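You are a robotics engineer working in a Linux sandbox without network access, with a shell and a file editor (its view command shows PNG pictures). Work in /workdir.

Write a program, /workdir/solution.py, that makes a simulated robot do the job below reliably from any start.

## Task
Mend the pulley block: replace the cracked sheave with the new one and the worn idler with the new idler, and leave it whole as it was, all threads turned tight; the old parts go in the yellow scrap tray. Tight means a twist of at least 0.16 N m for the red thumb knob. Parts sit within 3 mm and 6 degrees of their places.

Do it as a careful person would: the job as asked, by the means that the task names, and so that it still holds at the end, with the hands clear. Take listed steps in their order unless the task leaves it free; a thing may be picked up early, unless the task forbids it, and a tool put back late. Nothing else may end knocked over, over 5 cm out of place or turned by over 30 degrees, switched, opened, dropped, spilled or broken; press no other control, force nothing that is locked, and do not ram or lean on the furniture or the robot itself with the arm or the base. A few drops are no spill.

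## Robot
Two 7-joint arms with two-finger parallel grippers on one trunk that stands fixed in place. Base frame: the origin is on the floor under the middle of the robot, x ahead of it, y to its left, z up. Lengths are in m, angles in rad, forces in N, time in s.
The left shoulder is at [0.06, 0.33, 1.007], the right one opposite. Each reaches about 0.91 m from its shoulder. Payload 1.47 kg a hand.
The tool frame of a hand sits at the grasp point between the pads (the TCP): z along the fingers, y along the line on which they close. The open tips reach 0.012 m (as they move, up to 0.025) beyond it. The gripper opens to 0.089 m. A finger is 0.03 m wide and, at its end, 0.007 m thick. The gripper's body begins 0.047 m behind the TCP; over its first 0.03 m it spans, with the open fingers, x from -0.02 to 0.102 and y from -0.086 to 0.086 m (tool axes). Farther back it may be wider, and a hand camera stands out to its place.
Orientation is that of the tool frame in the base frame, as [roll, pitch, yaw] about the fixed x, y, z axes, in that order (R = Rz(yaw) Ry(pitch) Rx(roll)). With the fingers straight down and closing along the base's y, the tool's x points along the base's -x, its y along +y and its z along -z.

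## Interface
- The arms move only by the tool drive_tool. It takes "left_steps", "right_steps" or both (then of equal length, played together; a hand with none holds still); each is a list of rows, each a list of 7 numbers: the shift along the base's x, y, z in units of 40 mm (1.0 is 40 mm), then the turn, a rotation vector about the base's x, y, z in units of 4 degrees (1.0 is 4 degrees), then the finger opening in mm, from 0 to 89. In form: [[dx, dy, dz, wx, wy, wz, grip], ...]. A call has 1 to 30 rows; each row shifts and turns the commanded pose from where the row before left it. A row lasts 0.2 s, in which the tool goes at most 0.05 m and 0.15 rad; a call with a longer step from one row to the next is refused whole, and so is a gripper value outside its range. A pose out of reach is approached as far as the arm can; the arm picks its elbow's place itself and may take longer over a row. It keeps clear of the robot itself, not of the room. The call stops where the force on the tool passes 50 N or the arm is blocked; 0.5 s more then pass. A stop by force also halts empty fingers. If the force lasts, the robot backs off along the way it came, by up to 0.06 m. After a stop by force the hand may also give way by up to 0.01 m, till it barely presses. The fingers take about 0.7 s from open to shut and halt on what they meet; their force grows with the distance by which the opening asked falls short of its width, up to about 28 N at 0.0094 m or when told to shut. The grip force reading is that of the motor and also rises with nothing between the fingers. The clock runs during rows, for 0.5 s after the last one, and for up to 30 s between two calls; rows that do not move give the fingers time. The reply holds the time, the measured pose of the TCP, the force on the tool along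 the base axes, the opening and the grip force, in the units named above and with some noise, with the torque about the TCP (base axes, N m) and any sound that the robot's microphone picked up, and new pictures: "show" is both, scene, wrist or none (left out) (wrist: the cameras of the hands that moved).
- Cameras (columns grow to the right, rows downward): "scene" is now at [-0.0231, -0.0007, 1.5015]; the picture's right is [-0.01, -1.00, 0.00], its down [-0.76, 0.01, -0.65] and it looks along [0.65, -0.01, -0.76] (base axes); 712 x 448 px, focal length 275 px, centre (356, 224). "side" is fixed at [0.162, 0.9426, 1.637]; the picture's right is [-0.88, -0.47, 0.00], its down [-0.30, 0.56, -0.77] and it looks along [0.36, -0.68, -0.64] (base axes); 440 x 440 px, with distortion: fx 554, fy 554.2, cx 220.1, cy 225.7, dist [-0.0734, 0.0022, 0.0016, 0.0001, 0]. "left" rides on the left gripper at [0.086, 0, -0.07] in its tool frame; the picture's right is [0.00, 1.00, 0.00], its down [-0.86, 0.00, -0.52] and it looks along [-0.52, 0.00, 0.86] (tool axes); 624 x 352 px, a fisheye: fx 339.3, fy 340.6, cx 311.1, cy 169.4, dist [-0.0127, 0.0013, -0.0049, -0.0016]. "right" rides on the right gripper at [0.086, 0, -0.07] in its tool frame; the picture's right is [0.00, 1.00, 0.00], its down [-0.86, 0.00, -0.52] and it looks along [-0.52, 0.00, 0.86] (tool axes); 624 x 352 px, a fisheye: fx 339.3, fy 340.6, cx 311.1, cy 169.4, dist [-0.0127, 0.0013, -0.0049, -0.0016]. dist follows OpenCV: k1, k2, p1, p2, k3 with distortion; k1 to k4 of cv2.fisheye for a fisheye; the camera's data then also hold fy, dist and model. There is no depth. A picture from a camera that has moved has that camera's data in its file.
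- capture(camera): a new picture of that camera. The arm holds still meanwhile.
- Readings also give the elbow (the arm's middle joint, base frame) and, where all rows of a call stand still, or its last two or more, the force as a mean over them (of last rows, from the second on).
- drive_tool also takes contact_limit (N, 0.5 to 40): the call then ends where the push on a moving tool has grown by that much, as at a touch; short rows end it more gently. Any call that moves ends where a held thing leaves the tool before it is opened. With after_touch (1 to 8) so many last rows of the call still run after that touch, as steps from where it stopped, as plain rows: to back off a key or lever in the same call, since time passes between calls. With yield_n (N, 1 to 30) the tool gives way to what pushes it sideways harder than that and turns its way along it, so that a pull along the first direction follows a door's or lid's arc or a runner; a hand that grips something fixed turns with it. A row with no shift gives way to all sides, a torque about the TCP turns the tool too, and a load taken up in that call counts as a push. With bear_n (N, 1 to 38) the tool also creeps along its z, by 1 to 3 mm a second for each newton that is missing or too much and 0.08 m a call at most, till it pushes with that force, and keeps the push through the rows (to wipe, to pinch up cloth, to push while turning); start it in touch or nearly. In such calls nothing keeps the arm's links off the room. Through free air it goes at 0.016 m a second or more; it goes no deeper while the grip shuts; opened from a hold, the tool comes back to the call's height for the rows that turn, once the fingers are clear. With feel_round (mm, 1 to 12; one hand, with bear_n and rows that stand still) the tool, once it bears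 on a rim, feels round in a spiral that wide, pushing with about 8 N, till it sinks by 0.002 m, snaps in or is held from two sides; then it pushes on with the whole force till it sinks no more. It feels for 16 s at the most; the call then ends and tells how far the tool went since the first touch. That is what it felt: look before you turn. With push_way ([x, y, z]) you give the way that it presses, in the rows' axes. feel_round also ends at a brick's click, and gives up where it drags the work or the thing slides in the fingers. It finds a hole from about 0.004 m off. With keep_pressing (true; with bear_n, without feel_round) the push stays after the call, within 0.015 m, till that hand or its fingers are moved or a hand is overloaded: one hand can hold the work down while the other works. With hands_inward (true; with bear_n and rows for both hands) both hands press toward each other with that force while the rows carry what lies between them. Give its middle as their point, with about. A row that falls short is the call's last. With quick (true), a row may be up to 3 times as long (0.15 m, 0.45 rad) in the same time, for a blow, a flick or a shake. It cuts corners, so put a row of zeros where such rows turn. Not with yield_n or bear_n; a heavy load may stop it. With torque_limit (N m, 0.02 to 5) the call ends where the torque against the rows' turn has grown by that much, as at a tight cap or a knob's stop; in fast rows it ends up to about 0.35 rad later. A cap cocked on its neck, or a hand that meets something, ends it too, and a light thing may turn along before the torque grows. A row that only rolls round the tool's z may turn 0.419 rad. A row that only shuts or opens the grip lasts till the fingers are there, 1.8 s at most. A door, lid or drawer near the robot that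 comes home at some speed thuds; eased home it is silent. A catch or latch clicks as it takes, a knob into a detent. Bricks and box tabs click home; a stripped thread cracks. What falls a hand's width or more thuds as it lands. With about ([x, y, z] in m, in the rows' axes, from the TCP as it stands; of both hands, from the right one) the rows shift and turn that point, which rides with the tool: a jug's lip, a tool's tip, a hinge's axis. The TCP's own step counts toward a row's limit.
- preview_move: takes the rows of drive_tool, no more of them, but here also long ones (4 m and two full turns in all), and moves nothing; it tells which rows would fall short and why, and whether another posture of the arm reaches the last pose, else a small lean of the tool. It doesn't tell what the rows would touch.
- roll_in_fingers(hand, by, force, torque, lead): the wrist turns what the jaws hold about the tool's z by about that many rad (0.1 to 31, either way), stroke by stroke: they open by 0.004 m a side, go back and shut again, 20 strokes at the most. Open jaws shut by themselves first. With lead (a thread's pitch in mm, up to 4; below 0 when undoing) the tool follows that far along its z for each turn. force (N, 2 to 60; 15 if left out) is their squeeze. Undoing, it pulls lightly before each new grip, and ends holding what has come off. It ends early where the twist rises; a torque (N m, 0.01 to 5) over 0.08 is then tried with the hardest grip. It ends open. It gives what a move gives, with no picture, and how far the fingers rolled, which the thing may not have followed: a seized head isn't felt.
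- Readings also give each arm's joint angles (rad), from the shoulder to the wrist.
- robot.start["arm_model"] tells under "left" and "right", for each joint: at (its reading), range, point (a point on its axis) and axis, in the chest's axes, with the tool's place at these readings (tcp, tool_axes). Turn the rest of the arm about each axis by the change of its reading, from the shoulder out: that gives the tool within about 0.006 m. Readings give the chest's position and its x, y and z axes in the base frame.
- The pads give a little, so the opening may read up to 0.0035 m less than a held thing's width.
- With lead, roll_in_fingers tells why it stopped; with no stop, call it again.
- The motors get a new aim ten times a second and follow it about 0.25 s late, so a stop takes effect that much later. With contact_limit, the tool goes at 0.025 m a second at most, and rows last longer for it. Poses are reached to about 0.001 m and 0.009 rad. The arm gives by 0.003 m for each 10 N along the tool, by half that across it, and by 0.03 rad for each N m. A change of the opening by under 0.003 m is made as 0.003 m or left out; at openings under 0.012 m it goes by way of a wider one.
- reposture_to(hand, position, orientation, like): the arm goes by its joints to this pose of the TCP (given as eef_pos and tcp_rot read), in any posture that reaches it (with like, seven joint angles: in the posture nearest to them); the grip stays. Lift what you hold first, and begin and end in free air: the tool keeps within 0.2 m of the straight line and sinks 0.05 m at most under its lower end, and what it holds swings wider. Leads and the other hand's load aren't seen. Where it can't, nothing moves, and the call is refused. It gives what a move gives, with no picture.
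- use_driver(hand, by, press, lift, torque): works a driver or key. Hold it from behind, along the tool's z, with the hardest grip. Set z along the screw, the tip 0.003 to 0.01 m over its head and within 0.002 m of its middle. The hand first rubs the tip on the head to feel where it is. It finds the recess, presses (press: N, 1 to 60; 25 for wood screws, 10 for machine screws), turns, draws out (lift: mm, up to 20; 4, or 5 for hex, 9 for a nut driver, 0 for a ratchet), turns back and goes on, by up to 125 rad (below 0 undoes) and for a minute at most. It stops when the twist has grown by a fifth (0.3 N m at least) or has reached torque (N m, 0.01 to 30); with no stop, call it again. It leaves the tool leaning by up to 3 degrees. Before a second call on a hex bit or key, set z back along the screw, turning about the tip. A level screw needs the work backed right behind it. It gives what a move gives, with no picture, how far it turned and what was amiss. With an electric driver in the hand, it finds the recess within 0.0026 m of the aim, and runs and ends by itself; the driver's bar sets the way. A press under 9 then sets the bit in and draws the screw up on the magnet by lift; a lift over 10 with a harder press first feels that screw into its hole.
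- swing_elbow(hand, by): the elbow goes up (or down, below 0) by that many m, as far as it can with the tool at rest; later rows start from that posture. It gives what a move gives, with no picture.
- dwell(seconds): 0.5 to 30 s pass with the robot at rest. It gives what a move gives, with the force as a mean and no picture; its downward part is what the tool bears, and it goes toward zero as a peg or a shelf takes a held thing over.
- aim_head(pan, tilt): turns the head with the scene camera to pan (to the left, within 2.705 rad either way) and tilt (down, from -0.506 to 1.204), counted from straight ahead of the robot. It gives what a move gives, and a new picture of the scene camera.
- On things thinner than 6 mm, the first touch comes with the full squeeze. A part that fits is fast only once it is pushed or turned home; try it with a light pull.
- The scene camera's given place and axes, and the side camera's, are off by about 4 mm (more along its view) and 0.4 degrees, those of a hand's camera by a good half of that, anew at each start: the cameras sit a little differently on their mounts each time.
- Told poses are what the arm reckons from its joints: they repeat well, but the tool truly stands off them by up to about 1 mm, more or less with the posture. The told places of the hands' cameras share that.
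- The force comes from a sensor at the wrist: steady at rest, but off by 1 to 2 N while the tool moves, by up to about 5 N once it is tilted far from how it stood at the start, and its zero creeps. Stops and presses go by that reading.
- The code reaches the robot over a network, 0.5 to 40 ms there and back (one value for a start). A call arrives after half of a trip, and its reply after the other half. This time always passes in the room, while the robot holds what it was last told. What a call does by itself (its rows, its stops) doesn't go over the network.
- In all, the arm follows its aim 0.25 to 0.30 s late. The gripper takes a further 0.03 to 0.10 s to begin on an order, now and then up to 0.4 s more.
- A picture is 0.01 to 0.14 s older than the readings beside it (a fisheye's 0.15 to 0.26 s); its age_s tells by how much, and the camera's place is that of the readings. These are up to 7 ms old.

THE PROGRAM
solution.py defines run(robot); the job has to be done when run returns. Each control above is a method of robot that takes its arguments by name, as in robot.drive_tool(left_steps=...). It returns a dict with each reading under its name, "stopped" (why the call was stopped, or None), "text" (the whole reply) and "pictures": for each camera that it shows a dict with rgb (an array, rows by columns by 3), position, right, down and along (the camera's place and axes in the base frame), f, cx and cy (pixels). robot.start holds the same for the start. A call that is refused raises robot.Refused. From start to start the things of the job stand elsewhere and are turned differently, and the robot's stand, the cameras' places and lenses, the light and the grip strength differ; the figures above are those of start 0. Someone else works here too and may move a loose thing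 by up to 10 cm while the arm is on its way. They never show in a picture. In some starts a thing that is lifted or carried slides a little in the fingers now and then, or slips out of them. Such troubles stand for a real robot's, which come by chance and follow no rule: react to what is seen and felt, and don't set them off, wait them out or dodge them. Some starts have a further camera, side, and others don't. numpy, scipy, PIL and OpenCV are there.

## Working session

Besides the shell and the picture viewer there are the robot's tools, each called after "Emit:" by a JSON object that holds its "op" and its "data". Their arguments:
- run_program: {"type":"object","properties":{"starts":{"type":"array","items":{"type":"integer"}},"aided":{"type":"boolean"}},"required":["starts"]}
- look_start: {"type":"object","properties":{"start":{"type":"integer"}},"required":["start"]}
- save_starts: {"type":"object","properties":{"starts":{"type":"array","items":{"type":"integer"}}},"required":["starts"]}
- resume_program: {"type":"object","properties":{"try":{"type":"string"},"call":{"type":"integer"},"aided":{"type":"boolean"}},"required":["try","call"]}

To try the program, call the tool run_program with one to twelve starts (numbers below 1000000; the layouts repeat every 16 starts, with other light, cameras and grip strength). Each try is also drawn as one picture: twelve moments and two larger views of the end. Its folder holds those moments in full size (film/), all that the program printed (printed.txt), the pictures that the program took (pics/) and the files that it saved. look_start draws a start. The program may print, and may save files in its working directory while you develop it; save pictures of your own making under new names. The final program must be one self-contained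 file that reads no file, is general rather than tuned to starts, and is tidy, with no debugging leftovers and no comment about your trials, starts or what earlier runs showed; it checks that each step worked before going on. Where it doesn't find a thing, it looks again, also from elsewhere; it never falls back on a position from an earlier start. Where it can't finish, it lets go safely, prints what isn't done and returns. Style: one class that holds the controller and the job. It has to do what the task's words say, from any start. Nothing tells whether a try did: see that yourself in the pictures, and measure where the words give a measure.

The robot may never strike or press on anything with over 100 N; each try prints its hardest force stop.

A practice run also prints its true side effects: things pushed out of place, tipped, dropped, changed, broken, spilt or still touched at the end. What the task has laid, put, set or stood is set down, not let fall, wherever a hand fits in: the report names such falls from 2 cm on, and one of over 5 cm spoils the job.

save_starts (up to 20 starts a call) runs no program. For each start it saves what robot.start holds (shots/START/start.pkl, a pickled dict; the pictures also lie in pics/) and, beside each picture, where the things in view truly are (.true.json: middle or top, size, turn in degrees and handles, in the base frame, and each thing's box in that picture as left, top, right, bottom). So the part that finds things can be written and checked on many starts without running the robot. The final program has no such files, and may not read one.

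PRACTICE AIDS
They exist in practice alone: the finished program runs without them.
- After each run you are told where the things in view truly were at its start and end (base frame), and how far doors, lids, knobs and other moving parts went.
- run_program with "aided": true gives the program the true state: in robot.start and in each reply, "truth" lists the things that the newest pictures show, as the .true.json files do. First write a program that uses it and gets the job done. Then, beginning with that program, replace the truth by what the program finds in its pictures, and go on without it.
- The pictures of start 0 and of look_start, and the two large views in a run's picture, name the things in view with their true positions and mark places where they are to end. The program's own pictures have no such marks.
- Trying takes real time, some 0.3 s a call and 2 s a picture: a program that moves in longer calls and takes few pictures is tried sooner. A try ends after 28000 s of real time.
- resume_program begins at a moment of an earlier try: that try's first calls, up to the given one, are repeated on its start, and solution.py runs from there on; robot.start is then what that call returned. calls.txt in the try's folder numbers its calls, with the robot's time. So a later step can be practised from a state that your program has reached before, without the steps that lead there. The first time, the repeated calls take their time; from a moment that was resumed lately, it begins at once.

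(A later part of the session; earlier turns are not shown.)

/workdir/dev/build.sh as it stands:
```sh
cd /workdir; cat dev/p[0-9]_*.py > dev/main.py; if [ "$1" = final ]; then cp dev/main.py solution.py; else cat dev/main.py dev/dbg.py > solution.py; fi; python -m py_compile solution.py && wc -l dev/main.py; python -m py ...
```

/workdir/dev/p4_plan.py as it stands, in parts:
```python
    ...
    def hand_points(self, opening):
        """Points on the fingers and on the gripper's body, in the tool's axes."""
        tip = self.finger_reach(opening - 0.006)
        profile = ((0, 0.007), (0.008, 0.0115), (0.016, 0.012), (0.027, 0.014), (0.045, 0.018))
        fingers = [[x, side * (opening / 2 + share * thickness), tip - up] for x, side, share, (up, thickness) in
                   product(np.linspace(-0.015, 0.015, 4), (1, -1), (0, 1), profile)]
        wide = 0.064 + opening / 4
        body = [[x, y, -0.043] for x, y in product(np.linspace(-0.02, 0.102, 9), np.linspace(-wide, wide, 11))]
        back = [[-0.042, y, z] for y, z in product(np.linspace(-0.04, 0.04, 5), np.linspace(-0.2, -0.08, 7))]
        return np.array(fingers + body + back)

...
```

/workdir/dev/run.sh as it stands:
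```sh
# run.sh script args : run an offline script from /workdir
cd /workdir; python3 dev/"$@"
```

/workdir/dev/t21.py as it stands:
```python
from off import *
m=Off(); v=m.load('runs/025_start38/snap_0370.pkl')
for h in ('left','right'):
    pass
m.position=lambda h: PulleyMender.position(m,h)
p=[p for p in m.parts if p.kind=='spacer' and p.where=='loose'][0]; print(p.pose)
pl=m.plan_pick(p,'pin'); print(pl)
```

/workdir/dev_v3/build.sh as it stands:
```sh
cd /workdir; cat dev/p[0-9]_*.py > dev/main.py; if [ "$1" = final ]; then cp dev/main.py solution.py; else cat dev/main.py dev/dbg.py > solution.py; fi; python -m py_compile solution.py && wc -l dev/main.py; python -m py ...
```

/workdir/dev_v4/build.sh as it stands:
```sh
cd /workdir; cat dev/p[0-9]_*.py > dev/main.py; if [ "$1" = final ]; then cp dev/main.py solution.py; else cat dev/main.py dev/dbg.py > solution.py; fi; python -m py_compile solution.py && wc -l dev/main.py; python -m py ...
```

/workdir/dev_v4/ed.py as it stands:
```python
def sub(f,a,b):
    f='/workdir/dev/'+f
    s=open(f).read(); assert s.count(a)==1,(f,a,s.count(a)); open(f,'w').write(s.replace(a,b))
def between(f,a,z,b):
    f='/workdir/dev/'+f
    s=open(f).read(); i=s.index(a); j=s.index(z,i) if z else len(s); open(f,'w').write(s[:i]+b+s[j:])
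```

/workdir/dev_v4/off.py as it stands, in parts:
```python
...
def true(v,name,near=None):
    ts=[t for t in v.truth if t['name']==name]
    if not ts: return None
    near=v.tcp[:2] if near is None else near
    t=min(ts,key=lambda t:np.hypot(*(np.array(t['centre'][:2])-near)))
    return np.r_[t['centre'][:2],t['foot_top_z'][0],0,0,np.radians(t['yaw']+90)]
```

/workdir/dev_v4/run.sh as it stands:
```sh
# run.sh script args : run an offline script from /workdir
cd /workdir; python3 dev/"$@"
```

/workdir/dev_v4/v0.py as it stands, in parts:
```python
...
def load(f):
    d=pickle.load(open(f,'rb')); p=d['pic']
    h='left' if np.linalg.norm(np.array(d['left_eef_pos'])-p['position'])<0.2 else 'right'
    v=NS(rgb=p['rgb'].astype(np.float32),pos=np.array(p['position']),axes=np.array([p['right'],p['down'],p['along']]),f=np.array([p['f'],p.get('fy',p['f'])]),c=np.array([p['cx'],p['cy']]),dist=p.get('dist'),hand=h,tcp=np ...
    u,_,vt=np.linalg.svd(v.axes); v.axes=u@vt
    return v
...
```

View /workdir/pics/m.png

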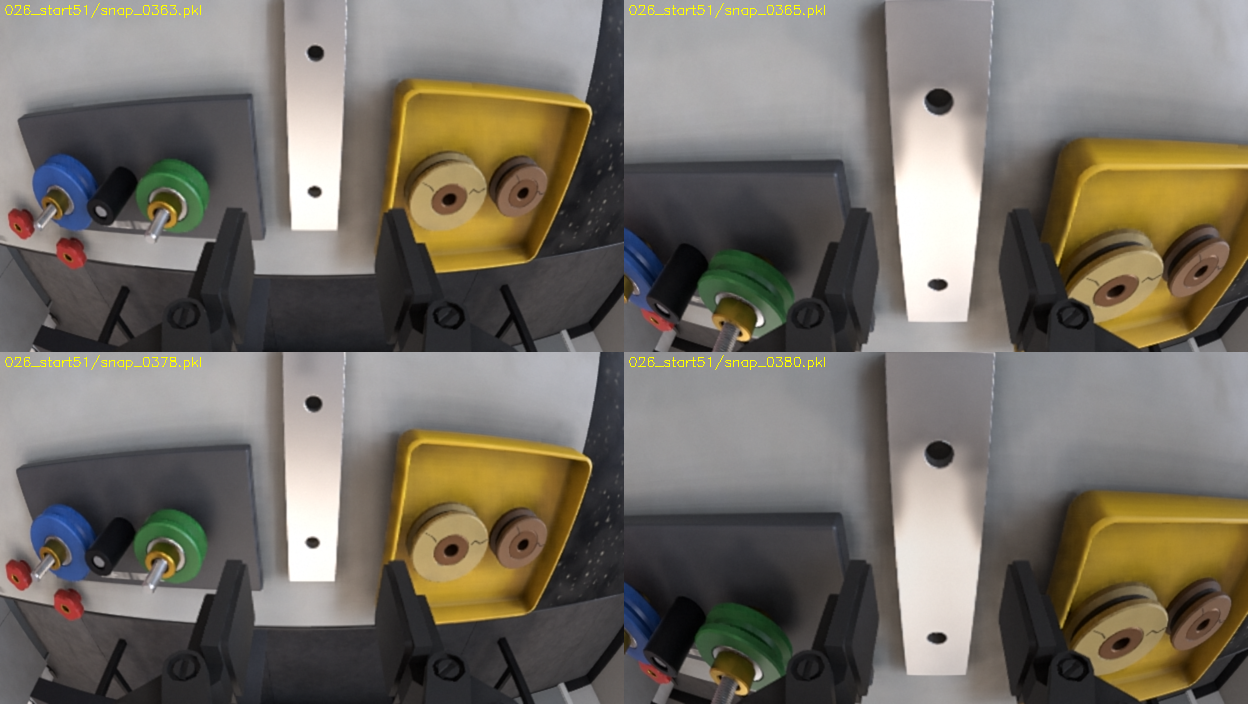

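```bash
cd /workdir; python3 - <<'E'
import pickle,numpy as np
np.set_printoptions(precision=3,suppress=True)
for n in (380,384):
    d=pickle.load(open(f'runs/026_start51/snap_{n:04d}.pkl','rb'))
    print({k:d[k] for k in ('right_eef_pos','right_force','right_ft_torque','right_tcp_rot','right_elbow')})
E
head -5 runs/026_start51/calls.txt | cut -c1-200; sed -n 255,275p runs/026_start51/log.txt | cut -c1-200; python3 - <<'E'
import json,glob
for t in json.load(open('/workdir/shots/3/pics/000_scene.true.json')) if glob.glob('/workdir/shots/3/pics/000_scene.true.json') else []: print(t)
E
ls shots/3 shots/3/pics
```

```text
{'right_eef_pos': [0.7028, -0.2176, 0.8182], 'right_force': [0.2, -0.4, 0.2], 'right_ft_torque': [0.05, 0.04, 0.0], 'right_tcp_rot': [3.138, 0.002, -0.007], 'right_elbow': [0.2901, -0.22, 1.1609]}
{'right_eef_pos': [0.7038, -0.2173, 0.8018], 'right_force': [-1.8, 0.6, 3.9], 'right_ft_torque': [0.06, -0.18, 0.09], 'right_tcp_rot': [-3.14, 0.0, -0.003], 'right_elbow': [0.2938, -0.2198, 1.1552]}
1 2.6 s drive_tool
2 4.9 s drive_tool
3 4.9 s capture
4 8.6 s reposture_to
5 11.5 s drive_tool
  > follow_plate plate at [670.1 -79.5 772.4] rpy[0. 0. 0.] score 0.79
    #199 t304 r n2 d[  0.1  -0.4 -31.8] w-1 g47 -> [669.9 -79.3 867.5] F [ 0.2 -0.1  0.2] Tz 0.0 W47.6 J [ 0.2  0.8  0.3 -1.1] 
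    #200 t305 r n4 d[  0.    0.  -14.4] w0 g47 con=4.0 -> [669.8 -78.9 853. ] F [ 0.  -0.1  0.4] Tz 0.01 W47.6 J [ 0.2  0.8  0.3 -1.1] 
    #201 t307 r n1 d[0. 0. 0.] w0 g0 -> [669.8 -78.9 853.2] F [-0.3  0.1  0.1] Tz 0.01 W34.0 J [ 0.2  0.8  0.3 -1.1] 
  > close_in True
  lift_off right bar t307
    #202 t308 r n5 d[ 0.  0. 24.] w0 g0 con=6.0 -> [670.5 -79.1 877. ] F [ 0.  -0.1 -0.9] Tz 0.01 W34.0 J [ 0.2  0.8  0.3 -1.1] 
    #203 t309 r n1 d[ 0.   0.  23.4] w0 g0 -> [669.3 -78.9 898.5] F [ 0.4  0.3 -2.1] Tz 0.02 W34.0 J [ 0.2  0.8  0.3 -1.1] 
  park bar t309
    #204 t310 r n2 d[0. 0. 0.] w-46 g0 -> [670.5 -79.1 901.2] F [-0.2  0.2 -0.7] Tz 0.01 W34.0 J [ 0.3  0.7  0.2 -0.3] 
    #205 t312 r n9 d[  33.2 -138.6   -0.8] w-44 g0 -> [ 702.8 -218.   900.7] F [ 0.3  0.  -1.2] Tz 0.01 W34.0 J [0.2 0.7 0.  0.2] 
    #206 look right carry
  > measure_slide bar at [ 702.1 -218.   873.9] rpy[  0.    0.  -90.4] score 0.71 off [-0.5  0.  26.8]
  > carry [  33.1 -138.2] turn -90 yaw -180 lean 0.0
    #207 t314 r n5 d[  0.9   0.3 -67.5] w0 g0 -> [ 704.5 -217.4  833. ] F [-0.1 -0.1 -1.1] Tz 0.01 W34.0 J [0.2 0.8 0.  0.2] 
    #208 t316 r n6 d[  0.   0. -26.] w0 g0 con=3.0 -> [ 703.5 -217.8  806.6] F [ 0.2 -0.2 -0.9] Tz 0.02 W34.0 J [0.2 0.8 0.  0.2] 
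    #209 t318 r n8 d[  0.   0. -16.] w0 g0 con=3.0 -> [ 703.7 -217.5  799. ] F [-0.5 -0.1  1.3] Tz 0.0 W34.0 J [0.2 0.8 0.  0.2] stopped in row 7 (right hand): the force on the tool changed by as much
  release loose t318
    #210 t318 r n1 d[0. 0. 0.] w0 g45 -> [ 703.6 -217.5  798.9] F [0.2 0.1 0.2] Tz 0.01 W45.2 J [0.2 0.8 0.  0.2] 
    #211 t320 r n4 d[  0.    0.  101.5] w-0 g45 -> [ 703.8 -217.7  900.1] F [ 0.  -0.4 -0.4] Tz 0.0 W45.2 J [0.2 0.7 0.  0.2] 
  > set_down True
time_s
things
shots/3:
pics
start.pkl

shots/3/pics:
000_left.json
000_left.png
000_left.true.json
000_right.json
000_right.png
000_right.true.json
000_scene.json
000_scene.png
000_scene.true.json
000_side.json
000_side.png
000_side.true.json
```

```bash
cd /workdir/dev; python3 - <<'E'
from ed import *
sub('p4_plan.py','''        profile = ((0, 0.007), (0.008, 0.0115), (0.016, 0.012), (0.027, 0.014), (0.045, 0.018))
        fingers = [[x, side * (opening / 2 + share * thickness), tip - up] for x, side, share, (up, thickness) in
                   product(np.linspace(-0.015, 0.015, 4), (1, -1), (0, 1), profile)]
''','''        pad = product(np.linspace(-0.015, 0.015, 4), (0, 0.007), (0, 0.008, 0.016, 0.027, 0.045))
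        rib = [(x, out, up) for x in (-0.007, 0.007) for out, up in ((0.0145, 0.008), (0.02, 0.024), (0.022, 0.045))]
        fingers = [[x, side * (opening / 2 + out), tip - up] for x, out, up in [*pad, *rib] for side in (1, -1)]
''')
E
cd ..; sh dev/run.sh t9.py 0 1 2 3 4 5 6 7 8 9 10 11 12 13 14 15 > /tmp/t9_new.txt; cat /tmp/t9_new.txt | cut -c1-250; sh dev/run.sh t21.py
```

```text
0 [632.  70.] kno l g41 m73 | kno l g40 m48 | bar l g25 m38 T0 | spa l g40 m40 | spa l g31 m65 | old sheave l0.2 c1.9 2s
1 [527.  70.] kno l g43 m48 | kno l g40 m58 | bar l g42 m38 T-0 | spa l g41 m65 | spa l g31 m100 2s
2 [613. -23.] kno l g39 m98 | kno r g40 m33 | bar r g40 m33 T0 | spa l g43 m85 | spa r g31 m65 3s
3 [671. -79.] kno r0.1 g41 m38 | kno r g13 m8 | bar r g38 m48 T0 | spa r g25 m10 | spa r g25 m10 | new sheave l0.1 c2.0 | new idler l0.3 c2.4 3s
4 [615. -72.] kno l g33 m103 | kno r g39 m33 | bar r g41 m38 T-0 | spa l g40 m40 | spa r g32 m35 | new idler l0.1 c1.4 2s
5 [627. -29.] kno l g41 m73 | kno r g24 m98 | bar r g37 m38 T0 | spa l g41 m35 | spa r g32 m35 2s
6 [664. 117.] kno l g43 m58 | kno l g27 m53 | bar l g41 m68 T-0 | spa l g33 m10 | spa l g26 m10 | old sheave l0.1 c1.4 | old idler r0.2 c2.1 2s
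7 [675. 113.] kno l g43 m43 | kno l g14 m48 | bar l g35 m38 T90 | spa l g38 m20 | spa l g41 m30 | old sheave l0.2 c2.0 | old idler r0.2 c2.2 2s
8 [663. -27.] kno l g43 m83 | kno r g39 m13 | bar r0.1 g23 m18 T-90 | spa l g41 m60 | spa r g32 m35 | new idler l0.2 c1.6 | bar r0.1 c2.2 5s
9 [622.  34.] kno l g40 m68 | kno r g42 m68 | bar l g43 m38 T90 | spa l g40 m55 | spa r g43 m80 2s
10 [618. -28.] kno l g44 m93 | kno r g43 m53 | bar r g38 m43 T-0 | spa r g39 m35 | spa r g31 m35 2s
11 [663.  62.] kno l g43 m63 | kno l g14 m33 | bar l g19 m38 T90 | spa l g40 m50 | spa l g25 m10 | old sheave r0.2 c2.3 3s
12 [573. -17.] kno l g40 m53 | kno r g39 m38 | bar r g37 m43 T-0 | spa r g41 m35 | spa r g31 m35 2s
13 [569. -29.] kno l g43 m83 | kno r g41 m68 | bar r g42 m38 T0 | spa r g41 m35 | spa r g44 m85 2s
14 [563. 124.] kno l g41 m48 | kno l g41 m38 | bar l g41 m38 T0 | spa l g41 m75 | spa l g38 m75 2s
15 [514. -20.] kno l g43 m93 | kno r g43 m53 | bar r g42 m38 T0 | spa r g39 m35 | spa r g43 m45 2s
[0.59 0.02 0.77 0.   0.   0.  ]
namespace(cost=np.float64(4.988537574037509), hand='left', lean=0.1, yaw=np.float64(3.490658503988651), opening=0.026000000000000002, direct=np.True_)
```

```bash
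cd /workdir; sh dev/build.sh; grep -c 'rib' solution.py; awk 'length>120' dev/main.py | wc -l; grep -h -o -E '(heard|sound|microphone)[^|]{0,60}' runs/026*/log.txt | sed 's/[0-9.]\+/N/g' | sort | uniq -c | sort -rn | head
```

```text
1563 dev/main.py
2
0
```

Emit:
{"op": "run_program", "data": {"starts": [56,57,58,59,60,61,62,63,64,65,66,67], "aided": false}}

```text
start 56: the program ran to its end; ended at 818 s after 561 calls; force stops 0; side effects: none; picture: runs/027_start56/film.png
truly, at the start (base frame, m): new sheave middle [0.681, 0.156, 0.781], turned -174.0 degrees; new idler middle [0.573, 0.204, 0.781], turned -40.0 degrees; cable keeper middle [0.67, -0.03, 0.806], turned -90.0 degrees; cover bar middle [0.67, -0.03, 0.83], turned -90.0 degrees; red thumb knob middle [0.67, 0.017, 0.845], turned -90.0 degrees; red thumb knob middle [0.67, -0.077, 0.845], turned -90.0 degrees; cracked sheave middle [0.67, 0.017, 0.806], turned -90.0 degrees; worn idler middle [0.67, -0.077, 0.806], turned -90.0 degrees; scrap top [0.66, -0.29, 0.776], turned -90.0 degrees; yellow scrap tray middle [0.66, -0.29, 0.784], turned -90.0 degrees; pulley bracket middle [0.67, -0.03, 0.809], turned -90.0 degrees; pulley board middle [0.7, -0.03, 0.766], turned -90.0 degrees
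truly, at the end (base frame, m): new sheave middle [0.67, 0.018, 0.806], turned -173.0 degrees; new idler middle [0.669, -0.076, 0.806], turned -41.0 degrees; cable keeper middle [0.67, -0.029, 0.806], turned -90.0 degrees; cover bar middle [0.67, -0.03, 0.83], turned -90.0 degrees; red thumb knob middle [0.669, 0.018, 0.845], turned 104.0 degrees; red thumb knob middle [0.67, -0.076, 0.845], turned 52.0 degrees; cracked sheave middle [0.657, -0.26, 0.785], turned -70.0 degrees; worn idler middle [0.66, -0.322, 0.785], turned -90.0 degrees; scrap top [0.66, -0.29, 0.776], turned -90.0 degrees
truly, parts that move: check scale tare button slides from 0 (shut) to 2 (open) mm: -0 at the start, -0 to -0 on the way, -0 at the end
The pulley block is mended.

start 57: the program ran to its end; ended at 803 s after 546 calls; force stops 0; side effects: none; picture: runs/027_start57/film.png
truly, at the start (base frame, m): new sheave middle [0.553, 0.36, 0.781], turned -9.0 degrees; new idler middle [0.69, 0.192, 0.781], turned -121.0 degrees; cable keeper middle [0.62, 0.02, 0.806], turned -90.0 degrees; cover bar middle [0.62, 0.02, 0.83], turned -90.0 degrees; red thumb knob middle [0.62, 0.067, 0.845], turned -90.0 degrees; red thumb knob middle [0.62, -0.027, 0.845], turned -90.0 degrees; cracked sheave middle [0.62, 0.067, 0.806], turned -90.0 degrees; worn idler middle [0.62, -0.027, 0.806], turned -90.0 degrees; scrap top [0.61, -0.24, 0.776], turned -90.0 degrees; pulley bracket middle [0.62, 0.02, 0.809], turned -90.0 degrees; pulley board middle [0.65, 0.02, 0.766], turned -90.0 degrees; yellow scrap tray middle [0.61, -0.24, 0.784], turned -90.0 degrees
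truly, at the end (base frame, m): new sheave middle [0.62, 0.067, 0.806], turned 134.0 degrees; new idler middle [0.62, -0.027, 0.806], turned -81.0 degrees; cable keeper middle [0.62, 0.02, 0.806], turned -90.0 degrees; cover bar middle [0.619, 0.02, 0.83], turned -90.0 degrees; red thumb knob middle [0.62, 0.067, 0.845], turned -109.0 degrees; red thumb knob middle [0.62, -0.027, 0.845], turned 119.0 degrees; cracked sheave middle [0.611, -0.21, 0.785], turned -70.0 degrees; worn idler middle [0.61, -0.272, 0.785], turned -89.0 degrees; scrap top [0.61, -0.24, 0.776], turned -90.0 degrees
truly, parts that move: check scale tare button slides from 0 (shut) to 2 (open) mm: -0 at the start, -0 to -0 on the way, -0 at the end
The pulley block is mended.

start 58: the program ran to its end; ended at 799 s after 541 calls; force stops 0; side effects: none; picture: runs/027_start58/film.png
truly, at the start (base frame, m): new sheave middle [0.556, 0.311, 0.781], turned -11.0 degrees; new idler middle [0.661, 0.246, 0.781], turned -134.0 degrees; cable keeper middle [0.62, -0.03, 0.806], turned -90.0 degrees; cover bar middle [0.62, -0.03, 0.83], turned -90.0 degrees; red thumb knob middle [0.62, 0.017, 0.845], turned -90.0 degrees; red thumb knob middle [0.62, -0.077, 0.845], turned -90.0 degrees; cracked sheave middle [0.62, 0.017, 0.806], turned -90.0 degrees; worn idler middle [0.62, -0.077, 0.806], turned -90.0 degrees; scrap top [0.61, -0.29, 0.776], turned -90.0 degrees; yellow scrap tray middle [0.61, -0.29, 0.784], turned -90.0 degrees; pulley bracket middle [0.62, -0.03, 0.809], turned -90.0 degrees; pulley board middle [0.65, -0.03, 0.766], turned -90.0 degrees
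truly, at the end (base frame, m): new sheave middle [0.619, 0.017, 0.806], turned -41.0 degrees; new idler middle [0.619, -0.077, 0.806], turned 45.0 degrees; cable keeper middle [0.619, -0.03, 0.806], turned -90.0 degrees; cover bar middle [0.619, -0.03, 0.83], turned -91.0 degrees; red thumb knob middle [0.62, 0.017, 0.845], turned 103.0 degrees; red thumb knob middle [0.619, -0.077, 0.845], turned -96.0 degrees; cracked sheave middle [0.607, -0.26, 0.785], turned -71.0 degrees; worn idler middle [0.61, -0.321, 0.785], turned -90.0 degrees; scrap top [0.61, -0.29, 0.776], turned -90.0 degrees
truly, parts that move: check scale tare button slides from 0 (shut) to 2 (open) mm: -0 at the start, -0 to -0 on the way, -0 at the end
The pulley block is mended.

start 59: the program ran to its end; ended at 794 s after 561 calls; force stops 0; side effects: none; picture: runs/027_start59/film.png
truly, at the start (base frame, m): new sheave middle [0.735, 0.287, 0.781], turned -102.0 degrees; new idler middle [0.643, 0.387, 0.781], turned 97.0 degrees; cable keeper middle [0.67, 0.07, 0.806], turned -90.0 degrees; cover bar middle [0.67, 0.07, 0.83], turned -90.0 degrees; red thumb knob middle [0.67, 0.117, 0.845], turned -90.0 degrees; red thumb knob middle [0.67, 0.023, 0.845], turned -90.0 degrees; cracked sheave middle [0.67, 0.117, 0.806], turned -90.0 degrees; worn idler middle [0.67, 0.023, 0.806], turned -90.0 degrees; scrap top [0.66, -0.19, 0.776], turned -90.0 degrees
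truly, at the end (base frame, m): new sheave middle [0.67, 0.117, 0.806], turned 27.0 degrees; new idler middle [0.67, 0.023, 0.806], turned -47.0 degrees; cable keeper middle [0.67, 0.07, 0.806], turned -90.0 degrees; cover bar middle [0.671, 0.071, 0.83], turned -90.0 degrees; red thumb knob middle [0.67, 0.117, 0.845], turned 68.0 degrees; red thumb knob middle [0.67, 0.023, 0.845], turned -109.0 degrees; cracked sheave middle [0.66, -0.222, 0.785], turned -79.0 degrees; worn idler middle [0.66, -0.16, 0.785], turned -70.0 degrees; scrap top [0.66, -0.19, 0.776], turned -90.0 degrees
truly, parts that move: check scale tare button slides from 0 (shut) to 2 (open) mm: -0 at the start, -0 to -0 on the way, -0 at the end
The pulley block is mended.

start 60: the program ran to its end; ended at 804 s after 549 calls; force stops 0; side effects: none; picture: runs/027_start60/film.png
truly, at the start (base frame, m): new sheave middle [0.589, 0.135, 0.781], turned -101.0 degrees; new idler middle [0.492, 0.244, 0.781], turned -111.0 degrees; cable keeper middle [0.57, -0.03, 0.806], turned -90.0 degrees; cover bar middle [0.57, -0.03, 0.83], turned -90.0 degrees; red thumb knob middle [0.57, 0.017, 0.845], turned -90.0 degrees; red thumb knob middle [0.57, -0.077, 0.845], turned -90.0 degrees; cracked sheave middle [0.57, 0.017, 0.806], turned -90.0 degrees; worn idler middle [0.57, -0.077, 0.806], turned -90.0 degrees; scrap top [0.56, -0.29, 0.776], turned -90.0 degrees; yellow scrap tray middle [0.56, -0.29, 0.784], turned -90.0 degrees; pulley bracket middle [0.57, -0.03, 0.809], turned -90.0 degrees; pulley board middle [0.6, -0.03, 0.766], turned -90.0 degrees
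truly, at the end (base frame, m): new sheave middle [0.57, 0.017, 0.806], turned -101.0 degrees; new idler middle [0.57, -0.077, 0.806], turned 89.0 degrees; cable keeper middle [0.57, -0.03, 0.806], turned -90.0 degrees; cover bar middle [0.571, -0.03, 0.83], turned -90.0 degrees; red thumb knob middle [0.57, 0.017, 0.845], turned 139.0 degrees; red thumb knob middle [0.57, -0.077, 0.845], turned -59.0 degrees; cracked sheave middle [0.561, -0.287, 0.785], turned -70.0 degrees; worn idler middle [0.561, -0.348, 0.785], turned -90.0 degrees; scrap top [0.56, -0.317, 0.776], turned -90.0 degrees; yellow scrap tray middle [0.56, -0.317, 0.784], turned -90.0 degrees
The pulley block is mended.

start 61: the program ran to its end; ended at 789 s after 536 calls; force stops 0; side effects: none; picture: runs/027_start61/film.png
truly, at the start (base frame, m): brass spacer middle [0.57, 0.017, 0.82], turned -90.0 degrees; new sheave middle [0.658, 0.141, 0.781], turned 14.0 degrees; brass spacer middle [0.57, -0.077, 0.791], turned -90.0 degrees; brass spacer middle [0.57, -0.077, 0.82], turned -90.0 degrees; new idler middle [0.577, 0.248, 0.781], turned 87.0 degrees; cable keeper middle [0.57, -0.03, 0.806], turned -90.0 degrees; cover bar middle [0.57, -0.03, 0.83], turned -90.0 degrees; red thumb knob middle [0.57, 0.017, 0.845], turned -90.0 degrees; red thumb knob middle [0.57, -0.077, 0.845], turned -90.0 degrees; cracked sheave middle [0.57, 0.017, 0.806], turned -90.0 degrees; worn idler middle [0.57, -0.077, 0.806], turned -90.0 degrees; scrap top [0.56, -0.29, 0.776], turned -90.0 degrees; pulley bracket middle [0.57, -0.03, 0.809], turned -90.0 degrees; pulley board middle [0.6, -0.03, 0.766], turned -90.0 degrees; yellow scrap tray middle [0.56, -0.29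, 0.784], turned -90.0 degrees
truly, at the end (base frame, m): brass spacer middle [0.57, 0.016, 0.82], turned 33.0 degrees; new sheave middle [0.57, 0.017, 0.806], turned -16.0 degrees; brass spacer middle [0.569, -0.077, 0.791], turned -90.0 degrees; brass spacer middle [0.57, -0.077, 0.82], turned -43.0 degrees; new idler middle [0.57, -0.077, 0.806], turned -93.0 degrees; cable keeper middle [0.57, -0.03, 0.806], turned -90.0 degrees; cover bar middle [0.57, -0.029, 0.83], turned -91.0 degrees; red thumb knob middle [0.57, 0.017, 0.845], turned 109.0 degrees; red thumb knob middle [0.569, -0.077, 0.845], turned -61.0 degrees; cracked sheave middle [0.557, -0.259, 0.785], turned -71.0 degrees; worn idler middle [0.561, -0.32, 0.785], turned -90.0 degrees; scrap top [0.56, -0.29, 0.776], turned -90.0 degrees; yellow scrap tray middle [0.56, -0.29, 0.784], turned -90.0 degrees
The pulley block is mended.

start 62: the program ran to its end; ended at 795 s after 532 calls; force stops 0; side effects: none; picture: runs/027_start62/film.png
truly, at the start (base frame, m): new sheave middle [0.586, 0.378, 0.781], turned -17.0 degrees; new idler middle [0.617, 0.281, 0.781], turned 19.0 degrees; cable keeper middle [0.57, 0.12, 0.806], turned -90.0 degrees; cover bar middle [0.57, 0.12, 0.83], turned -90.0 degrees; red thumb knob middle [0.57, 0.167, 0.845], turned -90.0 degrees; red thumb knob middle [0.57, 0.073, 0.845], turned -90.0 degrees; cracked sheave middle [0.57, 0.167, 0.806], turned -90.0 degrees; worn idler middle [0.57, 0.073, 0.806], turned -90.0 degrees; scrap top [0.56, -0.14, 0.776], turned -90.0 degrees; yellow scrap tray middle [0.56, -0.14, 0.784], turned -90.0 degrees; pulley bracket middle [0.57, 0.12, 0.809], turned -90.0 degrees; pulley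 board middle [0.6, 0.12, 0.766], turned -90.0 degrees
truly, at the end (base frame, m): new sheave middle [0.57, 0.167, 0.806], turned -41.0 degrees; new idler middle [0.571, 0.072, 0.806], turned -161.0 degrees; cable keeper middle [0.571, 0.12, 0.806], turned -90.0 degrees; cover bar middle [0.571, 0.12, 0.83], turned -90.0 degrees; red thumb knob middle [0.571, 0.167, 0.845], turned -44.0 degrees; red thumb knob middle [0.57, 0.073, 0.845], turned 176.0 degrees; cracked sheave middle [0.561, -0.111, 0.785], turned -100.0 degrees; worn idler middle [0.562, -0.171, 0.785], turned -80.0 degrees; scrap top [0.56, -0.14, 0.776], turned -90.0 degrees
truly, parts that move: check scale tare button slides from 0 (shut) to 2 (open) mm: -0 at the start, -0 to -0 on the way, -0 at the end
The pulley block is mended.

start 63: the program ran to its end; ended at 810 s after 559 calls; force stops 0; side effects: none; picture: runs/027_start63/film.png
truly, at the start (base frame, m): new sheave middle [0.543, 0.244, 0.781], turned 36.0 degrees; new idler middle [0.424, -0.044, 0.781], turned 98.0 degrees; cable keeper middle [0.52, -0.03, 0.806], turned -90.0 degrees; cover bar middle [0.52, -0.03, 0.83], turned -90.0 degrees; red thumb knob middle [0.52, 0.017, 0.845], turned -90.0 degrees; red thumb knob middle [0.52, -0.077, 0.845], turned -90.0 degrees; cracked sheave middle [0.52, 0.017, 0.806], turned -90.0 degrees; worn idler middle [0.52, -0.077, 0.806], turned -90.0 degrees; scrap top [0.51, -0.29, 0.776], turned -90.0 degrees; yellow scrap tray middle [0.51, -0.29, 0.784], turned -90.0 degrees; pulley bracket middle [0.52, -0.03, 0.809], turned -90.0 degrees; pulley board middle [0.55, -0.03, 0.766], turned -90.0 degrees
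truly, at the end (base frame, m): new sheave middle [0.52, 0.017, 0.806], turned 16.0 degrees; new idler middle [0.519, -0.077, 0.806], turned 137.0 degrees; cable keeper middle [0.519, -0.03, 0.806], turned -90.0 degrees; cover bar middle [0.52, -0.03, 0.83], turned -90.0 degrees; red thumb knob middle [0.519, 0.017, 0.845], turned 139.0 degrees; red thumb knob middle [0.52, -0.077, 0.845], turned -59.0 degrees; cracked sheave middle [0.508, -0.259, 0.785], turned -70.0 degrees; worn idler middle [0.51, -0.322, 0.785], turned -90.0 degrees; scrap top [0.51, -0.29, 0.776], turned -90.0 degrees; yellow scrap tray middle [0.51, -0.29, 0.784], turned -90.0 degrees
truly, parts that move: check scale tare button slides from 0 (shut) to 2 (open) mm: -0 at the start, -0 to -0 on the way, -0 at the end
The pulley block is mended.

start 64: the program ran to its end; ended at 839 s after 564 calls; force stops 0; side effects: none; picture: runs/027_start64/film.png
truly, at the start (base frame, m): new sheave middle [0.63, 0.38, 0.781], turned -170.0 degrees; new idler middle [0.683, 0.277, 0.781], turned 21.0 degrees; cable keeper middle [0.62, 0.07, 0.806], turned -90.0 degrees; cover bar middle [0.62, 0.07, 0.83], turned -90.0 degrees; red thumb knob middle [0.62, 0.117, 0.845], turned -90.0 degrees; red thumb knob middle [0.62, 0.023, 0.845], turned -90.0 degrees; cracked sheave middle [0.62, 0.117, 0.806], turned -90.0 degrees; worn idler middle [0.62, 0.023, 0.806], turned -90.0 degrees; scrap top [0.61, -0.19, 0.776], turned -90.0 degrees; yellow scrap tray middle [0.61, -0.19, 0.784], turned -90.0 degrees; pulley bracket middle [0.62, 0.07, 0.809], turned -90.0 degrees; pulley board middle [0.65, 0.07, 0.766], turned -90.0 degrees
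truly, at the end (base frame, m): new sheave middle [0.62, 0.116, 0.806], turned -39.0 degrees; new idler middle [0.62, 0.022, 0.806], turned -119.0 degrees; cable keeper middle [0.62, 0.07, 0.806], turned -90.0 degrees; cover bar middle [0.62, 0.069, 0.83], turned -90.0 degrees; red thumb knob middle [0.62, 0.117, 0.845], turned -39.0 degrees; red thumb knob middle [0.62, 0.023, 0.845], turned -148.0 degrees; cracked sheave middle [0.61, -0.16, 0.785], turned -70.0 degrees; worn idler middle [0.611, -0.222, 0.785], turned -90.0 degrees; scrap top [0.61, -0.19, 0.776], turned -90.0 degrees
truly, parts that move: check scale tare button slides from 0 (shut) to 2 (open) mm: -0 at the start, -0 to -0 on the way, -0 at the end
The pulley block is mended.

start 65: the program ran to its end; ended at 809 s after 563 calls; force stops 0; side effects: none; picture: runs/027_start65/film.png
truly, at the start (base frame, m): new sheave middle [0.549, 0.248, 0.781], turned -125.0 degrees; new idler middle [0.437, 0.234, 0.781], turned 47.0 degrees; cable keeper middle [0.52, 0.07, 0.806], turned -90.0 degrees; cover bar middle [0.52, 0.07, 0.83], turned -90.0 degrees; red thumb knob middle [0.52, 0.117, 0.845], turned -90.0 degrees; red thumb knob middle [0.52, 0.023, 0.845], turned -90.0 degrees; cracked sheave middle [0.52, 0.117, 0.806], turned -90.0 degrees; worn idler middle [0.52, 0.023, 0.806], turned -90.0 degrees; scrap top [0.51, -0.19, 0.776], turned -90.0 degrees; yellow scrap tray middle [0.51, -0.19, 0.784], turned -90.0 degrees; pulley bracket middle [0.52, 0.07, 0.809], turned -90.0 degrees; pulley board middle [0.55, 0.07, 0.766], turned -90.0 degrees; pulley block leaflet middle [0.821, 0.149, 0.893], turned -87.0 degrees
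truly, at the end (base frame, m): new sheave middle [0.519, 0.116, 0.806], turned -5.0 degrees; new idler middle [0.519, 0.022, 0.806], turned -103.0 degrees; cable keeper middle [0.519, 0.069, 0.806], turned -91.0 degrees; cover bar middle [0.519, 0.07, 0.83], turned -90.0 degrees; red thumb knob middle [0.519, 0.116, 0.845], turned -74.0 degrees; red thumb knob middle [0.518, 0.022, 0.845], turned 123.0 degrees; cracked sheave middle [0.511, -0.16, 0.785], turned -71.0 degrees; worn idler middle [0.511, -0.221, 0.785], turned -90.0 degrees; scrap top [0.51, -0.19, 0.776], turned -90.0 degrees; yellow scrap tray middle [0.51, -0.19, 0.784], turned -90.0 degrees
truly, parts that move: check scale tare button slides from 0 (shut) to 2 (open) mm: -0 at the start, -0 to -0 on the way, -0 at the end
The pulley block is mended.

start 66: the program ran to its end; ended at 807 s after 539 calls; force stops 0; side effects: none; picture: runs/027_start66/film.png
truly, at the start (base frame, m): brass spacer middle [0.62, 0.017, 0.82], turned -90.0 degrees; new sheave middle [0.545, 0.147, 0.781], turned 99.0 degrees; brass spacer middle [0.62, -0.077, 0.791], turned -90.0 degrees; brass spacer middle [0.62, -0.077, 0.82], turned -90.0 degrees; new idler middle [0.564, 0.289, 0.781], turned -132.0 degrees; cable keeper middle [0.62, -0.03, 0.806], turned -90.0 degrees; cover bar middle [0.62, -0.03, 0.83], turned -90.0 degrees; red thumb knob middle [0.62, 0.017, 0.845], turned -90.0 degrees; red thumb knob middle [0.62, -0.077, 0.845], turned -90.0 degrees; cracked sheave middle [0.62, 0.017, 0.806], turned -90.0 degrees; worn idler middle [0.62, -0.077, 0.806], turned -90.0 degrees; scrap top [0.61, -0.29, 0.776], turned -90.0 degrees; yellow scrap tray middle [0.61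, -0.29, 0.784], turned -90.0 degrees; pulley bracket middle [0.62, -0.03, 0.809], turned -90.0 degrees; pulley board middle [0.65, -0.03, 0.766], turned -90.0 degrees
truly, at the end (base frame, m): brass spacer middle [0.619, 0.017, 0.82], turned 56.0 degrees; new sheave middle [0.619, 0.017, 0.806], turned 89.0 degrees; brass spacer middle [0.618, -0.077, 0.791], turned -90.0 degrees; brass spacer middle [0.619, -0.077, 0.82], turned -117.0 degrees; new idler middle [0.619, -0.077, 0.806], turned 48.0 degrees; cable keeper middle [0.619, -0.03, 0.806], turned -90.0 degrees; cover bar middle [0.619, -0.029, 0.83], turned -90.0 degrees; red thumb knob middle [0.619, 0.017, 0.845], turned 139.0 degrees; red thumb knob middle [0.619, -0.077, 0.845], turned -100.0 degrees; cracked sheave middle [0.608, -0.258, 0.785], turned -70.0 degrees; worn idler middle [0.61, -0.32, 0.785], turned -90.0 degrees; scrap top [0.61, -0.29, 0.776], turned -90.0 degrees
truly, parts that move: check scale tare button slides from 0 (shut) to 2 (open) mm: -0 at the start, -0 to -0 on the way, -0 at the end
The pulley block is mended.

start 67: the program ran to its end; ended at 834 s after 589 calls; force stops 0; side effects: none; picture: runs/027_start67/film.png
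truly, at the start (base frame, m): new sheave middle [0.721, 0.175, 0.781], turned 103.0 degrees; new idler middle [0.722, 0.067, 0.781], turned 113.0 degrees; cable keeper middle [0.67, -0.08, 0.806], turned -90.0 degrees; cover bar middle [0.67, -0.08, 0.83], turned -90.0 degrees; red thumb knob middle [0.67, -0.033, 0.845], turned -90.0 degrees; red thumb knob middle [0.67, -0.127, 0.845], turned -90.0 degrees; cracked sheave middle [0.67, -0.033, 0.806], turned -90.0 degrees; worn idler middle [0.67, -0.127, 0.806], turned -90.0 degrees; scrap top [0.66, -0.34, 0.776], turned -90.0 degrees; yellow scrap tray middle [0.66, -0.34, 0.784], turned -90.0 degrees
truly, at the end (base frame, m): brass spacer middle [0.669, -0.033, 0.82], turned -94.0 degrees; new sheave middle [0.669, -0.034, 0.806], turned 123.0 degrees; brass spacer middle [0.668, -0.128, 0.791], turned -91.0 degrees; new idler middle [0.668, -0.127, 0.806], turned 36.0 degrees; cable keeper middle [0.668, -0.081, 0.806], turned -91.0 degrees; cover bar middle [0.669, -0.081, 0.83], turned -91.0 degrees; red thumb knob middle [0.669, -0.034, 0.845], turned 121.0 degrees; red thumb knob middle [0.668, -0.128, 0.845], turned 51.0 degrees; cracked sheave middle [0.649, -0.369, 0.785], turned -70.0 degrees; worn idler middle [0.649, -0.31, 0.785], turned -100.0 degrees; scrap top [0.66, -0.34, 0.776], turned -90.0 degrees
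truly, parts that move: check scale tare button slides from 0 (shut) to 2 (open) mm: -0 at the start, -0 to -0 on the way, -0 at the end
The pulley block is mended.
```

```bash
cd /workdir
cat > dev/odd.sh <<'E'
# odd.sh RUNPREFIX : unusual events per start
cd /workdir; for d in runs/$1_start*; do echo "$d: $(grep -E '!!|False|recover|shove|plan_pick None|tighten True|search' $d/log.txt | grep -v '^    #' | grep -v 'holds_on_thread False' | grep -v 'direct False' | grep -v -E 'search (new \w+|tray) \w+ t([0-9][0-9]|3[0-9][0-9])$' | cut -c1-100 | sed 's/> tighten True//; s/raised.*//; s/zero/z/' | tr '\n' ';' | sed 's/  */ /g')"; done
E
sh dev/odd.sh 027; grep -E 'locate tray|scrap|release tray' runs/027_start60/log.txt | cut -c1-120
```

```text
runs/027_start56:  search new sheave left t432; Tz 0.25 z -0.02 ; Tz 0.27 z 0.01 ;
runs/027_start57:  !! carry Slipped(); !! park Slipped(); recover bar board t314; search bar left t316; search new idler left t462; Tz 0.26 z 0.0 ; Tz 0.29 z 0.02 ;
runs/027_start58:  Tz 0.29 z 0.01 ; Tz 0.26 z -0.01 ;
runs/027_start59:  search spacer left t523; Tz 0.29 z 0.01 ; Tz 0.27 z 0.01 ;
runs/027_start60:  search spacer right t483; > plan_pick None; shove spacer t497; > plan_shove {'cost': np.float64(48.751402183493816), 'hand': 'right', 'lean': 0.0, 'yaw': np.floa; search spacer right t509; Tz 0.29 z 0.01 ; Tz 0.29 z 0.01 ;
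runs/027_start61:  search spacer right t482; Tz 0.24 z -0.02 ; Tz 0.27 z -0.01 ;
runs/027_start62:  !! lift_off Slipped(); !! pick Slipped(); recover new sheave pin t439; search new sheave left t441; Tz 0.29 z -0.01 ; Tz 0.28 z -0.01 ;
runs/027_start63:  !! carry Slipped(); !! fit Slipped(); recover new idler pin t454; search new idler left t455; Tz 0.28 z 0.0 ; Tz 0.29 z 0.0 ;
runs/027_start64:  !! carry Slipped(); !! fit Slipped(); recover spacer pin t501; search spacer left t503; search spacer left t514; search spacer left t527; Tz 0.27 z -0.02 ; Tz 0.28 z -0.01 ;
runs/027_start65:  Tz 0.25 z -0.01 ; Tz 0.3 z 0.03 ;
runs/027_start66:  Tz 0.29 z 0.01 ; Tz 0.25 z -0.01 ;
runs/027_start67:  > set_down False; search new idler left t451; search spacer right t486; Tz 0.29 z 0.0 ; Tz 0.28 z -0.01 ;
  > locate tray at [ 560.9 -290.5  772.5] rpy[ 0.  0. -0.] score 0.91
  scrap old sheave t372
  > locate tray at [ 560.6 -290.7  772.5] rpy[0.  0.  0.1] score 0.67
  release tray t380
  scrap old idler t396
  > locate tray at [ 561.  -289.9  772.5] rpy[ 0.   0.  -0.2] score 0.80
  release tray t405
```

```bash
cd /workdir; grep -B14 -A26 'shove spacer' runs/027_start60/log.txt | cut -c1-260
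```

```text
== transfer spacer pin t483
  pick spacer pin t483
  search spacer right t483
    #332 t487 l n15 d[-279.3  447.   145.3] w-0 g31 -> [ 289.7  460.1 1046.1] F [-0.2  0.   0.1] Tz 0.02 W30.7 J [ 0.7 -1.2 -0.7  1.5] 
  unfold right  t487
  > unfold [1.17, 0.12, -0.73, 1.79, 0.09, 1.26, 0.27]
    #334 t492 r n8 d[ -13.1 -147.8  -76.8] w-0 g89 -> [ 496.7 -248.   940. ] F [0.4 0.3 0.4] Tz 0.02 W88.8 J [ 1.  -0.1 -0.8  0.1] 
    #335 look right search
  > locate spacer at [ 562.1 -231.5  786.5] rpy[ 90.7   0.1 178.2] score 0.72
    #336 t495 r n6 d[0. 0. 0.] w-125 g89 -> [ 496.8 -247.8  940. ] F [ 0.1 -0.1  0.6] Tz 0.01 W88.8 J [ 0.8 -0.1 -0.6  2.3] 
    #337 t497 r n5 d[ 65.3  16.3 -39.5] w-12 g89 -> [ 562.1 -231.9  900.4] F [0.2 0.1 0.3] Tz 0.01 W88.8 J [ 0.8  0.3 -0.6  2.3] 
    #338 look right examine
  > examine spacer at [ 561.4 -231.5  788.5] rpy[ 90.7   0.  180. ] sure True
  > plan_pick None
  shove spacer t497
  > plan_shove {'cost': np.float64(48.751402183493816), 'hand': 'right', 'lean': 0.0, 'yaw': np.float64(-3.1415926535898), 'start': array([ 0.6, -0.2,  0.8]), 'shift': array([ 0. , -0.2,  0. ])}
    #339 t499 r n6 d[0. 0. 0.] w122 g0 -> [ 562.2 -231.9  900.2] F [ 0.2 -0.2  0.4] Tz 0.0 W0.0 J [ 0.5  0.2 -0.3  0.2] 
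    #340 t500 r n3 d[-0.8 36.9  0.3] w7 g0 -> [ 561.6 -195.2  900.7] F [0.4 0.1 0.4] Tz 0.01 W0.0 J [ 0.5  0.2 -0.3  0.2] 
    #341 t505 r n20 d[  0.    0.  -95.4] w0 g0 con=3.0 -> [ 561.3 -195.2  804.3] F [ 0.1 -0.2  0.5] Tz 0.01 W0.0 J [ 0.6  0.4 -0.3  0.1] 
    #342 t507 r n30 d[   0.1 -146.6    0. ] w0 g0 con=7.0 -> [ 562.1 -225.4  806.1] F [0.2 0.  0.2] Tz 0.0 W0.0 J [ 0.5  0.4 -0.3  0.1] stopped in row 9 (right hand): the force on the tool changed by as much as was asked; the commanded pose now l
    #343 t508 r n1 d[-0.  3.  0.] w0 g0 -> [ 561.9 -221.6  805. ] F [ 0.2 -0.1  0.3] Tz 0.0 W0.0 J [ 0.5  0.4 -0.3  0.1] 
    #344 t509 r n4 d[ 0.   0.  95.5] w0 g0 -> [ 560.9 -221.7  900.8] F [0.1 0.1 0.4] Tz 0.01 W0.0 J [ 0.5  0.2 -0.3  0.2] 
  search spacer right t509
    #345 t511 r n5 d[  1.  -36.4  39.7] w8 g89 -> [ 562.4 -258.1  939.6] F [0.4 0.2 0.4] Tz 0.02 W88.8 J [ 0.5  0.2 -0.4 -0. ] 
    #346 look right search
  > locate spacer at [ 603.5 -169.6  772.5] rpy[0. 0. 0.] score 0.85
    #347 t513 r n6 d[0. 0. 0.] w-119 g89 -> [ 562.7 -258.1  939.8] F [0.3 0.1 0.3] Tz 0.0 W88.8 J [ 0.6  0.2 -0.5  2. ] 
    #348 t514 r n6 d[ 40.8  88.5 -39.3] w-18 g89 -> [ 603.1 -169.1  900.3] F [ 0.4 -0.2  0.2] Tz 0.01 W88.8 J [ 0.7  0.4 -0.5  2.4] 
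    #349 look right examine
  > examine spacer at [ 603.7 -170.   772.5] rpy[0. 0. 0.] sure True
  > plan_pick right lean 0.0 yaw -300 open 0.033 cost 0.87 direct True
    #350 t516 r n5 d[ 0.6 -0.9  0.2] w9 g33 -> [ 603.7 -170.6  901.3] F [ 0.2 -0.1  0.2] Tz 0.01 W32.9 J [ 0.7  0.4 -0.5  2.2] 
    #351 look right pick
  > locate knob at [ 677.7 -180.3  772.5] rpy[   0.    0. 2329.] score 0.87
  > locate spacer at [ 603.7 -169.6  772.5] rpy[0. 0. 0.] score 0.79
    #352 t518 r n5 d[ -0.    1.  -78.5] w0 g33 -> [ 604.2 -169.6  822. ] F [0.3 0.1 0.4] Tz 0.01 W32.9 J [ 0.7  0.5 -0.4  2.2] 
    #353 look right approach
  > locate spacer at [ 603.9 -169.7  772.5] rpy[0. 0. 0.] score 0.79
    #354 t519 r n2 d[-0.3 -0.1 -5.2] w0 g33 -> [ 604.  -169.7  817.1] F [0.4 0.  0.4] Tz 0.01 W32.9 J [ 0.7  0.5 -0.4  2.2] 
    #355 t521 r n5 d[  0.    0.  -17.3] w0 g33 con=4.0 -> [ 604.2 -169.7  799.7] F [ 0.3 -0.1  0.4] Tz 0.02 W32.9 J [ 0.7  0.6 -0.4  2.2] 
    #356 t522 r n1 d[0. 0. 0.] w0 g0 -> [ 604.1 -169.7  799.6] F [ 0.2 -0.2  0.4] Tz 0.02 W19.6 J [ 0.7  0.6 -0.4  2.2] 
```

```bash
cd /workdir; grep -n 'spacer' runs/027_start60/log.txt | cut -c1-150 | head -60; cat dev/see.py; sh dev/run.sh see.py 027_start60 2 1.0 335 338 346 349
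```

```text
277:== transfer spacer board t318
278:  pick spacer board t318
289:  lift_off right spacer t324
292:  park spacer t327
295:  > measure_slide spacer at [510.5 119.7 872.8] rpy[ 0.   0.  -0.3] score 0.67 off [-0.1  0.  27.9]
305:== transfer spacer board t336
306:  pick spacer board t336
316:  lift_off right spacer t345
319:  park spacer t348
322:  > measure_slide spacer at [ 604.  -170.8  872.4] rpy[  0.    0.  -20.4] score 0.68 off [-0.2 -0.  27.6]
342:  > locate spacer at [510.1 120.6 772.5] rpy[ 0.   0.  -0.3] score 0.88
369:  > locate spacer at [ 497.1 -247.3  758.7] rpy[32.7  5.1  0. ] score 0.67
403:  > locate spacer at [510.5 119.  772.5] rpy[ 0.   0.  -0.3] score 0.92
435:  > locate spacer None
464:== transfer spacer pin t459
465:  pick spacer pin t459
469:  > locate spacer at [509.9 119.3 772.5] rpy[ 0.   0.  -0.3] score 0.86
472:  > locate spacer at [510.2 120.  772.5] rpy[ 0.   0.  -0.3] score 0.78
479:  > measure_grip spacer at [510.7 120.  772.5] rpy[ 0.   0.  -0.3] score 0.68 off [ 0.5 -0.  27.1]
480:  lift_off left spacer t468
482:  fit spacer t469
486:  > measure_slide spacer at [568.   15.4 873. ] rpy[  0.    0.  189.6] score 0.67 off [ 0.5 -0.  27.1]
498:== transfer spacer pin t483
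499:  pick spacer pin t483
500:  search spacer right t483
506:  > locate spacer at [ 562.1 -231.5  786.5] rpy[ 90.7   0.1 178.2] score 0.72
510:  > examine spacer at [ 561.4 -231.5  788.5] rpy[ 90.7   0.  180. ] sure True
512:  shove spacer t497
520:  search spacer right t509
523:  > locate spacer at [ 603.5 -169.6  772.5] rpy[0. 0. 0.] score 0.85
527:  > examine spacer at [ 603.7 -170.   772.5] rpy[0. 0. 0.] sure True
532:  > locate spacer at [ 603.7 -169.6  772.5] rpy[0. 0. 0.] score 0.79
535:  > locate spacer at [ 603.9 -169.7  772.5] rpy[0. 0. 0.] score 0.79
541:  > measure_grip spacer at [ 604.1 -169.8  772.5] rpy[0. 0. 0.] score 0.64 off [ 0.2  0.  27.1]
542:  lift_off right spacer t522
544:  fit spacer t524
547:  > measure_slide spacer at [570.7 -79.8 873.8] rpy[ 0.   0.  10.2] score 0.47 off [ 0.2  0.  27.1]
# see.py run cols scale call... : snapshots with the program's beliefs drawn
from off import *
import sys
m=Off(); ims=[]
for c in sys.argv[4:]:
    run,c=c.split(':') if ':' in c else (sys.argv[1],c)
    v=m.load(f'runs/{run}/snap_{int(c):04d}.pkl'); items=[]
    if m.held: items=[(m.held.part.kind,m.pose_of(m.held.part))]
    ims.append(m.draw(v,items,float(sys.argv[3])))
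    if m.held and v.truth:
        print(c,[(t['name'],t['centre'],t['tilt'],t['foot_top_z']) for t in v.truth if np.linalg.norm(np.array(t.get('centre',0))-items[0][1][:3])<0.025],items[0][1][:3]*1e3)
grid(ims,int(sys.argv[2]))
```

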